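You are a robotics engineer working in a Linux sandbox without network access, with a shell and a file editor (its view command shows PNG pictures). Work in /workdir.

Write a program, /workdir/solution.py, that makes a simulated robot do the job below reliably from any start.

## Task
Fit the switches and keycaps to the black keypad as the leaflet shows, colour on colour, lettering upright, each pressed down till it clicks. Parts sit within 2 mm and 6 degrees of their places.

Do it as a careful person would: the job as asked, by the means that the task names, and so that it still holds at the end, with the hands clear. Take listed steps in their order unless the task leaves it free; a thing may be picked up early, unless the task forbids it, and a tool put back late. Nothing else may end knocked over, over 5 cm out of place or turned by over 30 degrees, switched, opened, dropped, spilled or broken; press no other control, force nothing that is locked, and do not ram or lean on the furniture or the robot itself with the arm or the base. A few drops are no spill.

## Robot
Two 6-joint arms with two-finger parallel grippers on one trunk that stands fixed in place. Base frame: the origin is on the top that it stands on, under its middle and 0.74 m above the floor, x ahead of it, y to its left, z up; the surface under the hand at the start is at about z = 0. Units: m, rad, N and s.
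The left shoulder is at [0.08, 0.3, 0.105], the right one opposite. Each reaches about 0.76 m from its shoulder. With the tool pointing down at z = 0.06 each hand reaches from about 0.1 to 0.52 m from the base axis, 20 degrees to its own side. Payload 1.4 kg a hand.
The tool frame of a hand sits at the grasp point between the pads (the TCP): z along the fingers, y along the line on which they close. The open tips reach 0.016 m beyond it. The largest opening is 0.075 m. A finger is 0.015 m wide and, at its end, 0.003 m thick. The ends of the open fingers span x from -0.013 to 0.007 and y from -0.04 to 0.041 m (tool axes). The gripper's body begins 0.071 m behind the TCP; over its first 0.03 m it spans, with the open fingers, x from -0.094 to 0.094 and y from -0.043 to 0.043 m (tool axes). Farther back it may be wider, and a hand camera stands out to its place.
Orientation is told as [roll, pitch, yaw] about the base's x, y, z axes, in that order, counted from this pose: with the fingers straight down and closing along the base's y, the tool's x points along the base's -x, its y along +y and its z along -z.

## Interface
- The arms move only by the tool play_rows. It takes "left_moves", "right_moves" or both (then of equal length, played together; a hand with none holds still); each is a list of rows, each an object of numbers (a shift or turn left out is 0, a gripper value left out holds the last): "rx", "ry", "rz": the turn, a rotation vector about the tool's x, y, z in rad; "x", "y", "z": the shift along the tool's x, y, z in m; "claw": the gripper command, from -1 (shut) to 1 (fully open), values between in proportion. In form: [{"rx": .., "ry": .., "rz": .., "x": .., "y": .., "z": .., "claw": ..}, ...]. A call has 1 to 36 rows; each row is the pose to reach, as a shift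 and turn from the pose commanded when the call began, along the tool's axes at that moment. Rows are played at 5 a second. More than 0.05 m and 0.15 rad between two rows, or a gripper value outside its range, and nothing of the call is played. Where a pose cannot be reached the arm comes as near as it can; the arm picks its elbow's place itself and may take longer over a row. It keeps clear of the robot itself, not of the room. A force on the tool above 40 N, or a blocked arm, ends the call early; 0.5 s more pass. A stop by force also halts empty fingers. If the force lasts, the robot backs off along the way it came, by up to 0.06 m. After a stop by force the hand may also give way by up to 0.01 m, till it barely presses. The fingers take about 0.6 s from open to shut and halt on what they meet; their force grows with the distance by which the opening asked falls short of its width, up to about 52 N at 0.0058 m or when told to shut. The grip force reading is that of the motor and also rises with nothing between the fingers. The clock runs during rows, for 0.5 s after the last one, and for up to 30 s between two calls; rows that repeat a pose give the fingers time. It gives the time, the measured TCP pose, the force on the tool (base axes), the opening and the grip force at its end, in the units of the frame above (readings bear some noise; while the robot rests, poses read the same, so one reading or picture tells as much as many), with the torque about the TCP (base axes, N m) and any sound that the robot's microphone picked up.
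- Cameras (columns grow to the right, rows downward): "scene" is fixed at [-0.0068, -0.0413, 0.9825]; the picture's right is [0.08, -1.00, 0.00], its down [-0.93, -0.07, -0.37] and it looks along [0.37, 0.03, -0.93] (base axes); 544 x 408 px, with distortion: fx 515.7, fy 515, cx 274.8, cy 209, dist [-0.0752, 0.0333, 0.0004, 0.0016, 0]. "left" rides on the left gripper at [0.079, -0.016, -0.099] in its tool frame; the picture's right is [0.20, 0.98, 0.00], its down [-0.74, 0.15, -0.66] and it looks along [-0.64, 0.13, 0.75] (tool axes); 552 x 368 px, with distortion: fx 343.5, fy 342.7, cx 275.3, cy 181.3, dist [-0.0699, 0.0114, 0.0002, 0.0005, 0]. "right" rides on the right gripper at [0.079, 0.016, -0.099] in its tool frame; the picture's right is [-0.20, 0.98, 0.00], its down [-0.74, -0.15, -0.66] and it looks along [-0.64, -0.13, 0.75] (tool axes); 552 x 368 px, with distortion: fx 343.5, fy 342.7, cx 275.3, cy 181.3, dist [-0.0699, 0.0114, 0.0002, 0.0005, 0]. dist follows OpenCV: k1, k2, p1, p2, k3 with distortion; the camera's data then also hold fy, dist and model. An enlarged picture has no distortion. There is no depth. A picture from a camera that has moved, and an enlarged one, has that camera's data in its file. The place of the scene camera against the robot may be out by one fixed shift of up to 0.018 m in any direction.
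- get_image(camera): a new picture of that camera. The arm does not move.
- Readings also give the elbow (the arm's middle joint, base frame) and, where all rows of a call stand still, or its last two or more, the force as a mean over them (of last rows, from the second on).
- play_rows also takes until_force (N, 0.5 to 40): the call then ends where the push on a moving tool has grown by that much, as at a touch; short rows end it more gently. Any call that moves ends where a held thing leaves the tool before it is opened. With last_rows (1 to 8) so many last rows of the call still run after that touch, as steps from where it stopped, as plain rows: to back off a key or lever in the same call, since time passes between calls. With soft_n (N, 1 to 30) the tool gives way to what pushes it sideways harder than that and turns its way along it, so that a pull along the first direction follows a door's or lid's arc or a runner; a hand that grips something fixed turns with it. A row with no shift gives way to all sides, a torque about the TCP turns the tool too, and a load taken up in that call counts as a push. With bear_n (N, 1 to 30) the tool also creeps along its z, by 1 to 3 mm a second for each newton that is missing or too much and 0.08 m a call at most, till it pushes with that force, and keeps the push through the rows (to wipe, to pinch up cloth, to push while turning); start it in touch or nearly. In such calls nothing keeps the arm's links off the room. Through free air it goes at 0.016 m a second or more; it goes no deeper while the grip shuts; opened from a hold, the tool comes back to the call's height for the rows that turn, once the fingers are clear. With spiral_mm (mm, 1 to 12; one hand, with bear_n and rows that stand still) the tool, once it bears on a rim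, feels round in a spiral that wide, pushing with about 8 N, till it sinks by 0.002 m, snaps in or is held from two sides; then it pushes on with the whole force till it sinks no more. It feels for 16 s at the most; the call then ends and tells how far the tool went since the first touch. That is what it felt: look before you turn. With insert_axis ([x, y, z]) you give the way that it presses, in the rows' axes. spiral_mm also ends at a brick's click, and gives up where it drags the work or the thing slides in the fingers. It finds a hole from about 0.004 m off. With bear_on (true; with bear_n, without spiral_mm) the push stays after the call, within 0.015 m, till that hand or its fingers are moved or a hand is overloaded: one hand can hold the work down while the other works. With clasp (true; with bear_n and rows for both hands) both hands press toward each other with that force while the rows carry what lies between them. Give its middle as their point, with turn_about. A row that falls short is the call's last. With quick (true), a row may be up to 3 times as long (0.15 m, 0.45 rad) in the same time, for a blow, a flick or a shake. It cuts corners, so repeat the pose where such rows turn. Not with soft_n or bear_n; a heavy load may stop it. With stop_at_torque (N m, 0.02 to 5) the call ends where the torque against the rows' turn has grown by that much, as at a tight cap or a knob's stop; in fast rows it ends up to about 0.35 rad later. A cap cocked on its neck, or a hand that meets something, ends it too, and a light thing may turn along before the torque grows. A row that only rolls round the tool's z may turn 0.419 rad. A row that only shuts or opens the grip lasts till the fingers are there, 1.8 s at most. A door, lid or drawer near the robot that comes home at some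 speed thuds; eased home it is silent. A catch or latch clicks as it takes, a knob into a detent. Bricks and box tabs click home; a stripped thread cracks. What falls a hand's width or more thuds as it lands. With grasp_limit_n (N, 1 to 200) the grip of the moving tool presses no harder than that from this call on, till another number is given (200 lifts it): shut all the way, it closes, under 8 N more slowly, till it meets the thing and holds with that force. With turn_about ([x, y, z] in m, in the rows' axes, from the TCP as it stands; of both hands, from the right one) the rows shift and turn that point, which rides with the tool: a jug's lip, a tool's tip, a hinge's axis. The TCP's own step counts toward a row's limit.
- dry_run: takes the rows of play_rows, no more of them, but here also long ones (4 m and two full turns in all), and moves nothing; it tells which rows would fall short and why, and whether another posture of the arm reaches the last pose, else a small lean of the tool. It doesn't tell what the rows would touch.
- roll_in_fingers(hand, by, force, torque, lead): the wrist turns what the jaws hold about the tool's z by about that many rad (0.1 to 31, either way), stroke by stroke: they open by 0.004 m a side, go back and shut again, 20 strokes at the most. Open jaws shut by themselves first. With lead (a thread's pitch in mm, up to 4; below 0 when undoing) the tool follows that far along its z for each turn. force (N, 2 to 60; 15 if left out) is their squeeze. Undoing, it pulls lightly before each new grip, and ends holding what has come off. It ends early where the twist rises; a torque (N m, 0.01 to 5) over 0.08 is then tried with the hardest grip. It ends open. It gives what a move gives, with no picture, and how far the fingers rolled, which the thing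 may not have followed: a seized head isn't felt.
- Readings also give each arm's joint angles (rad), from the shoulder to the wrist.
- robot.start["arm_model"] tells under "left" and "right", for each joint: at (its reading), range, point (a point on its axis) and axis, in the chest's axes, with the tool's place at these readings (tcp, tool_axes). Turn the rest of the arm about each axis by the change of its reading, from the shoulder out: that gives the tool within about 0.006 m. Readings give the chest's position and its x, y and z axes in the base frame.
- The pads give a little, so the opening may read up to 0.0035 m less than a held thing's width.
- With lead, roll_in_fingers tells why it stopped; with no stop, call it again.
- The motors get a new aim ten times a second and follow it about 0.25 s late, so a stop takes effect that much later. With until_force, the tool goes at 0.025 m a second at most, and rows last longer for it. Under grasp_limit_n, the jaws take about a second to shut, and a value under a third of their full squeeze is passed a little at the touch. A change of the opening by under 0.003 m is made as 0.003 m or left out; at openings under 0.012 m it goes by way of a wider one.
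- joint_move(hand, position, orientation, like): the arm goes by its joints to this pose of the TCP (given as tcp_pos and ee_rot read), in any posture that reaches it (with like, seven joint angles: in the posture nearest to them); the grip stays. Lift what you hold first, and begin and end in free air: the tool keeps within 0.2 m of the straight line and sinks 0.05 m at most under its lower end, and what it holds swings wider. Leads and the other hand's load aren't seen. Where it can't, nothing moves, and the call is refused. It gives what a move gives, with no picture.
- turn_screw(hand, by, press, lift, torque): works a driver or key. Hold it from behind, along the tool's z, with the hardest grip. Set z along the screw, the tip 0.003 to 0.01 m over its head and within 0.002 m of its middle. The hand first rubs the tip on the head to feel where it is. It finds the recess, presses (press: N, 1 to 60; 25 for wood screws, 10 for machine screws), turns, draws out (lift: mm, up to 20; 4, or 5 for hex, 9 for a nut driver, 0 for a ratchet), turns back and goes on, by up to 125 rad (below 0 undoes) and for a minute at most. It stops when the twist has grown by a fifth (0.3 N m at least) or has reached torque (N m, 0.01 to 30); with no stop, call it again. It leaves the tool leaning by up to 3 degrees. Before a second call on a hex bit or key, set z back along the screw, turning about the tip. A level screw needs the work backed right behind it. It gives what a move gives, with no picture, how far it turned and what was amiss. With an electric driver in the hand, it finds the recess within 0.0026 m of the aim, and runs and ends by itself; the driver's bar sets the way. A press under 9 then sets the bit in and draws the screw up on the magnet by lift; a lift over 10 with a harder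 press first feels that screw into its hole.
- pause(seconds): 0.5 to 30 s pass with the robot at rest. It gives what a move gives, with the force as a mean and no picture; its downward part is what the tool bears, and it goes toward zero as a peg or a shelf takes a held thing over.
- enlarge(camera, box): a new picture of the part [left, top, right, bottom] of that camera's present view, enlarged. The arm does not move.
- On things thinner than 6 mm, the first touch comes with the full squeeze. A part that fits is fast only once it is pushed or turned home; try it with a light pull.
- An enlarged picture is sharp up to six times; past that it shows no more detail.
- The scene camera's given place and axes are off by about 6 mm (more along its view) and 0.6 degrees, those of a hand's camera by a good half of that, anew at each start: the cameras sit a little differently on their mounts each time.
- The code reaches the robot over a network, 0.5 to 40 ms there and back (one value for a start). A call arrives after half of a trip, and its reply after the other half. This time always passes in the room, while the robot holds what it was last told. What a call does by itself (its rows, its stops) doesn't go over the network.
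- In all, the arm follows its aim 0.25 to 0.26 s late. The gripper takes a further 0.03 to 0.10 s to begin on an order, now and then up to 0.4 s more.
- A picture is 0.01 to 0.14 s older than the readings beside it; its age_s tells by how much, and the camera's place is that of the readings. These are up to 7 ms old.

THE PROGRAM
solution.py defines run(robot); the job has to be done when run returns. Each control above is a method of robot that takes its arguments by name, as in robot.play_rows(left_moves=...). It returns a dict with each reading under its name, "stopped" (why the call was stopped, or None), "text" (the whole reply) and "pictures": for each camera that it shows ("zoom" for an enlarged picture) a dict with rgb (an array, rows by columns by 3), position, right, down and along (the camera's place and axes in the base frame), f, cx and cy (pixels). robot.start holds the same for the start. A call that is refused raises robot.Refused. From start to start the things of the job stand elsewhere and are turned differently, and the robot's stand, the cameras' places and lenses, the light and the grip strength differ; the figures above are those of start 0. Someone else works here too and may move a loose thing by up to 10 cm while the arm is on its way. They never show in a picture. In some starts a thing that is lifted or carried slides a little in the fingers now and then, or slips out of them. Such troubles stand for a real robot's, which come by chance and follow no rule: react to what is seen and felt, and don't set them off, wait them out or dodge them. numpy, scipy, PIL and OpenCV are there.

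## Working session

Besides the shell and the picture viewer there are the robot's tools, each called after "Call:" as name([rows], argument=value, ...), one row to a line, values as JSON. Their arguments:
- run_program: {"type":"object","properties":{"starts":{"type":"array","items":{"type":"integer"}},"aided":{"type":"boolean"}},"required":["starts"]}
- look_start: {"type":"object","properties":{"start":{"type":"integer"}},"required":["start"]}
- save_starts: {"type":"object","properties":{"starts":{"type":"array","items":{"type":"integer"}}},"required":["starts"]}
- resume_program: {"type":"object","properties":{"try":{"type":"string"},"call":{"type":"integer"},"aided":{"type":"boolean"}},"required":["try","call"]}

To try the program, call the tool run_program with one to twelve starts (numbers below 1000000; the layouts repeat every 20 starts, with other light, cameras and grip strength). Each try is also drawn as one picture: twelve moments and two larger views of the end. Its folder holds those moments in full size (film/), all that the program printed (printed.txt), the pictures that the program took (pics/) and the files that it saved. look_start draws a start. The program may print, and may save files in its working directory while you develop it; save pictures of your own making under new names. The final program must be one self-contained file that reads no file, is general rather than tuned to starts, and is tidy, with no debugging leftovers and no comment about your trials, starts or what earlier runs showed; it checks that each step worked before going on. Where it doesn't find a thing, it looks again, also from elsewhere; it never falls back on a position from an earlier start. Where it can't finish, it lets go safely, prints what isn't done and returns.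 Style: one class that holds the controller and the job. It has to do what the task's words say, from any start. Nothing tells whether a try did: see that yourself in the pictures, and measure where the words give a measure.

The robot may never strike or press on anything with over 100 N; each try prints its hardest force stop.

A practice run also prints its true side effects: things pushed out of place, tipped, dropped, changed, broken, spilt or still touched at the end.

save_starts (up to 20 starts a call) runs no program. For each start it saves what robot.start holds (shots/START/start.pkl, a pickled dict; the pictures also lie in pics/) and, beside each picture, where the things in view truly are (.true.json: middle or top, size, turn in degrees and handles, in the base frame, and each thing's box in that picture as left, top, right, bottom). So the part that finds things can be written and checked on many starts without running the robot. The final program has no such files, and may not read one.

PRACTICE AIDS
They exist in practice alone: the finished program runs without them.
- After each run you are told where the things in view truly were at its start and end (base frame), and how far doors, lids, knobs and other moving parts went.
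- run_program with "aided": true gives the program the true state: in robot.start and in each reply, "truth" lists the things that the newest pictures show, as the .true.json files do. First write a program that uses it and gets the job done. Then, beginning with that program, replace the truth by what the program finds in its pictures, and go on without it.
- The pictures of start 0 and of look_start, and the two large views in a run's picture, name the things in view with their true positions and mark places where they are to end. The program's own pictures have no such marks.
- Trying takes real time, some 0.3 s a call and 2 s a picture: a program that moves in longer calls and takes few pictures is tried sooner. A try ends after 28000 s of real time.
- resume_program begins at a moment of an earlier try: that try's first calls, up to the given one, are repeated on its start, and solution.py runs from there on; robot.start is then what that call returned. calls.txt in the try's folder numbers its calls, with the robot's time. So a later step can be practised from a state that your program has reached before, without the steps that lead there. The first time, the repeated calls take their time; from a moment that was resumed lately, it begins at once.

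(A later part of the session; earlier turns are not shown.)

View /workdir/runs/043_start7327/film.png

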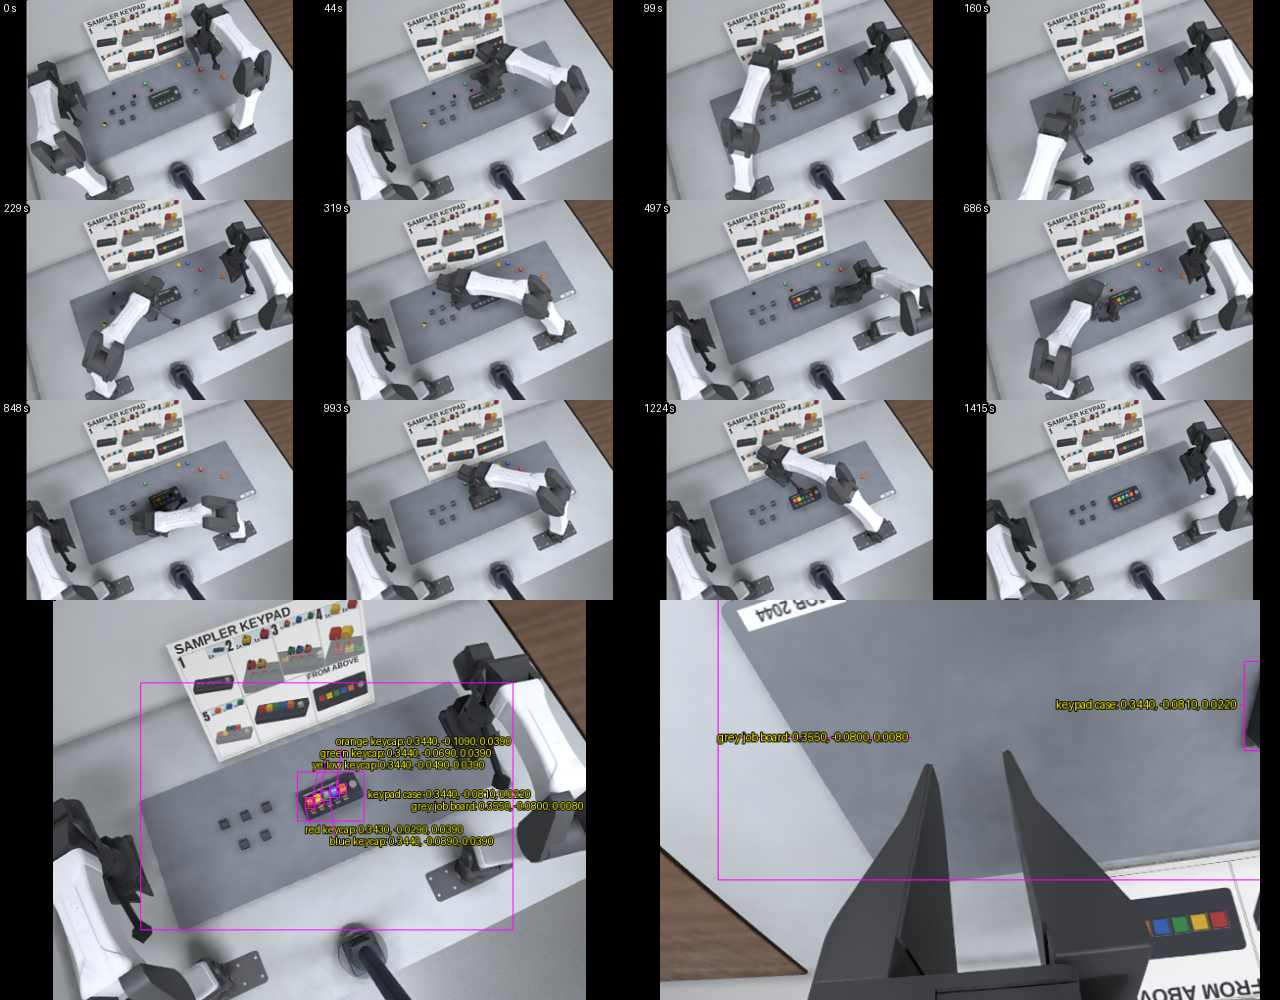

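View /workdir/v/final20.png

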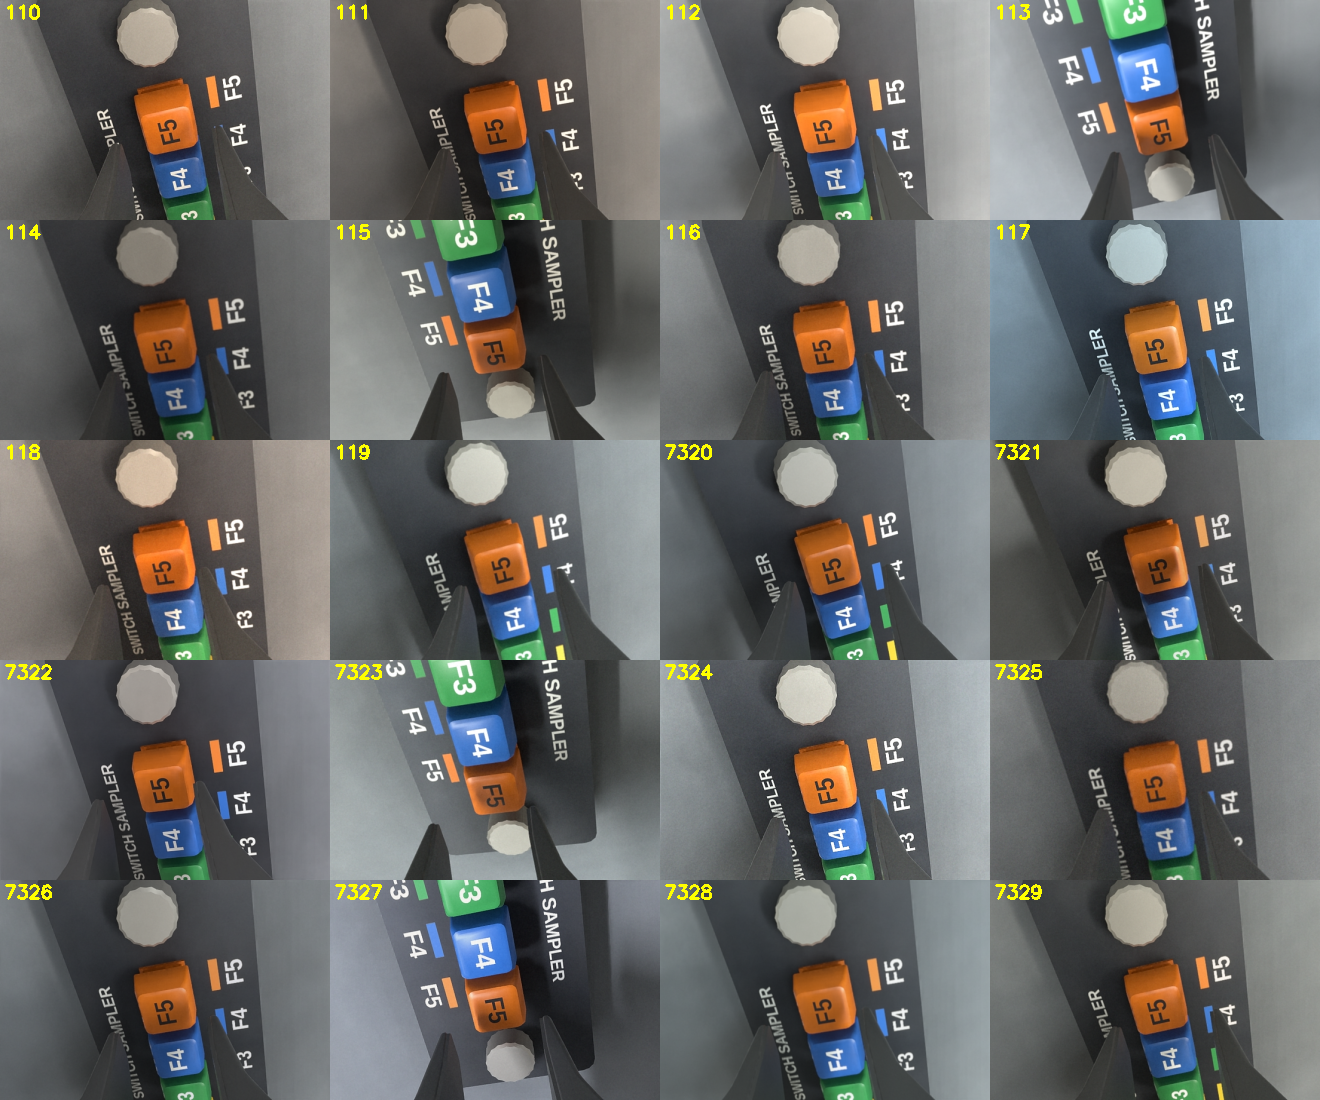

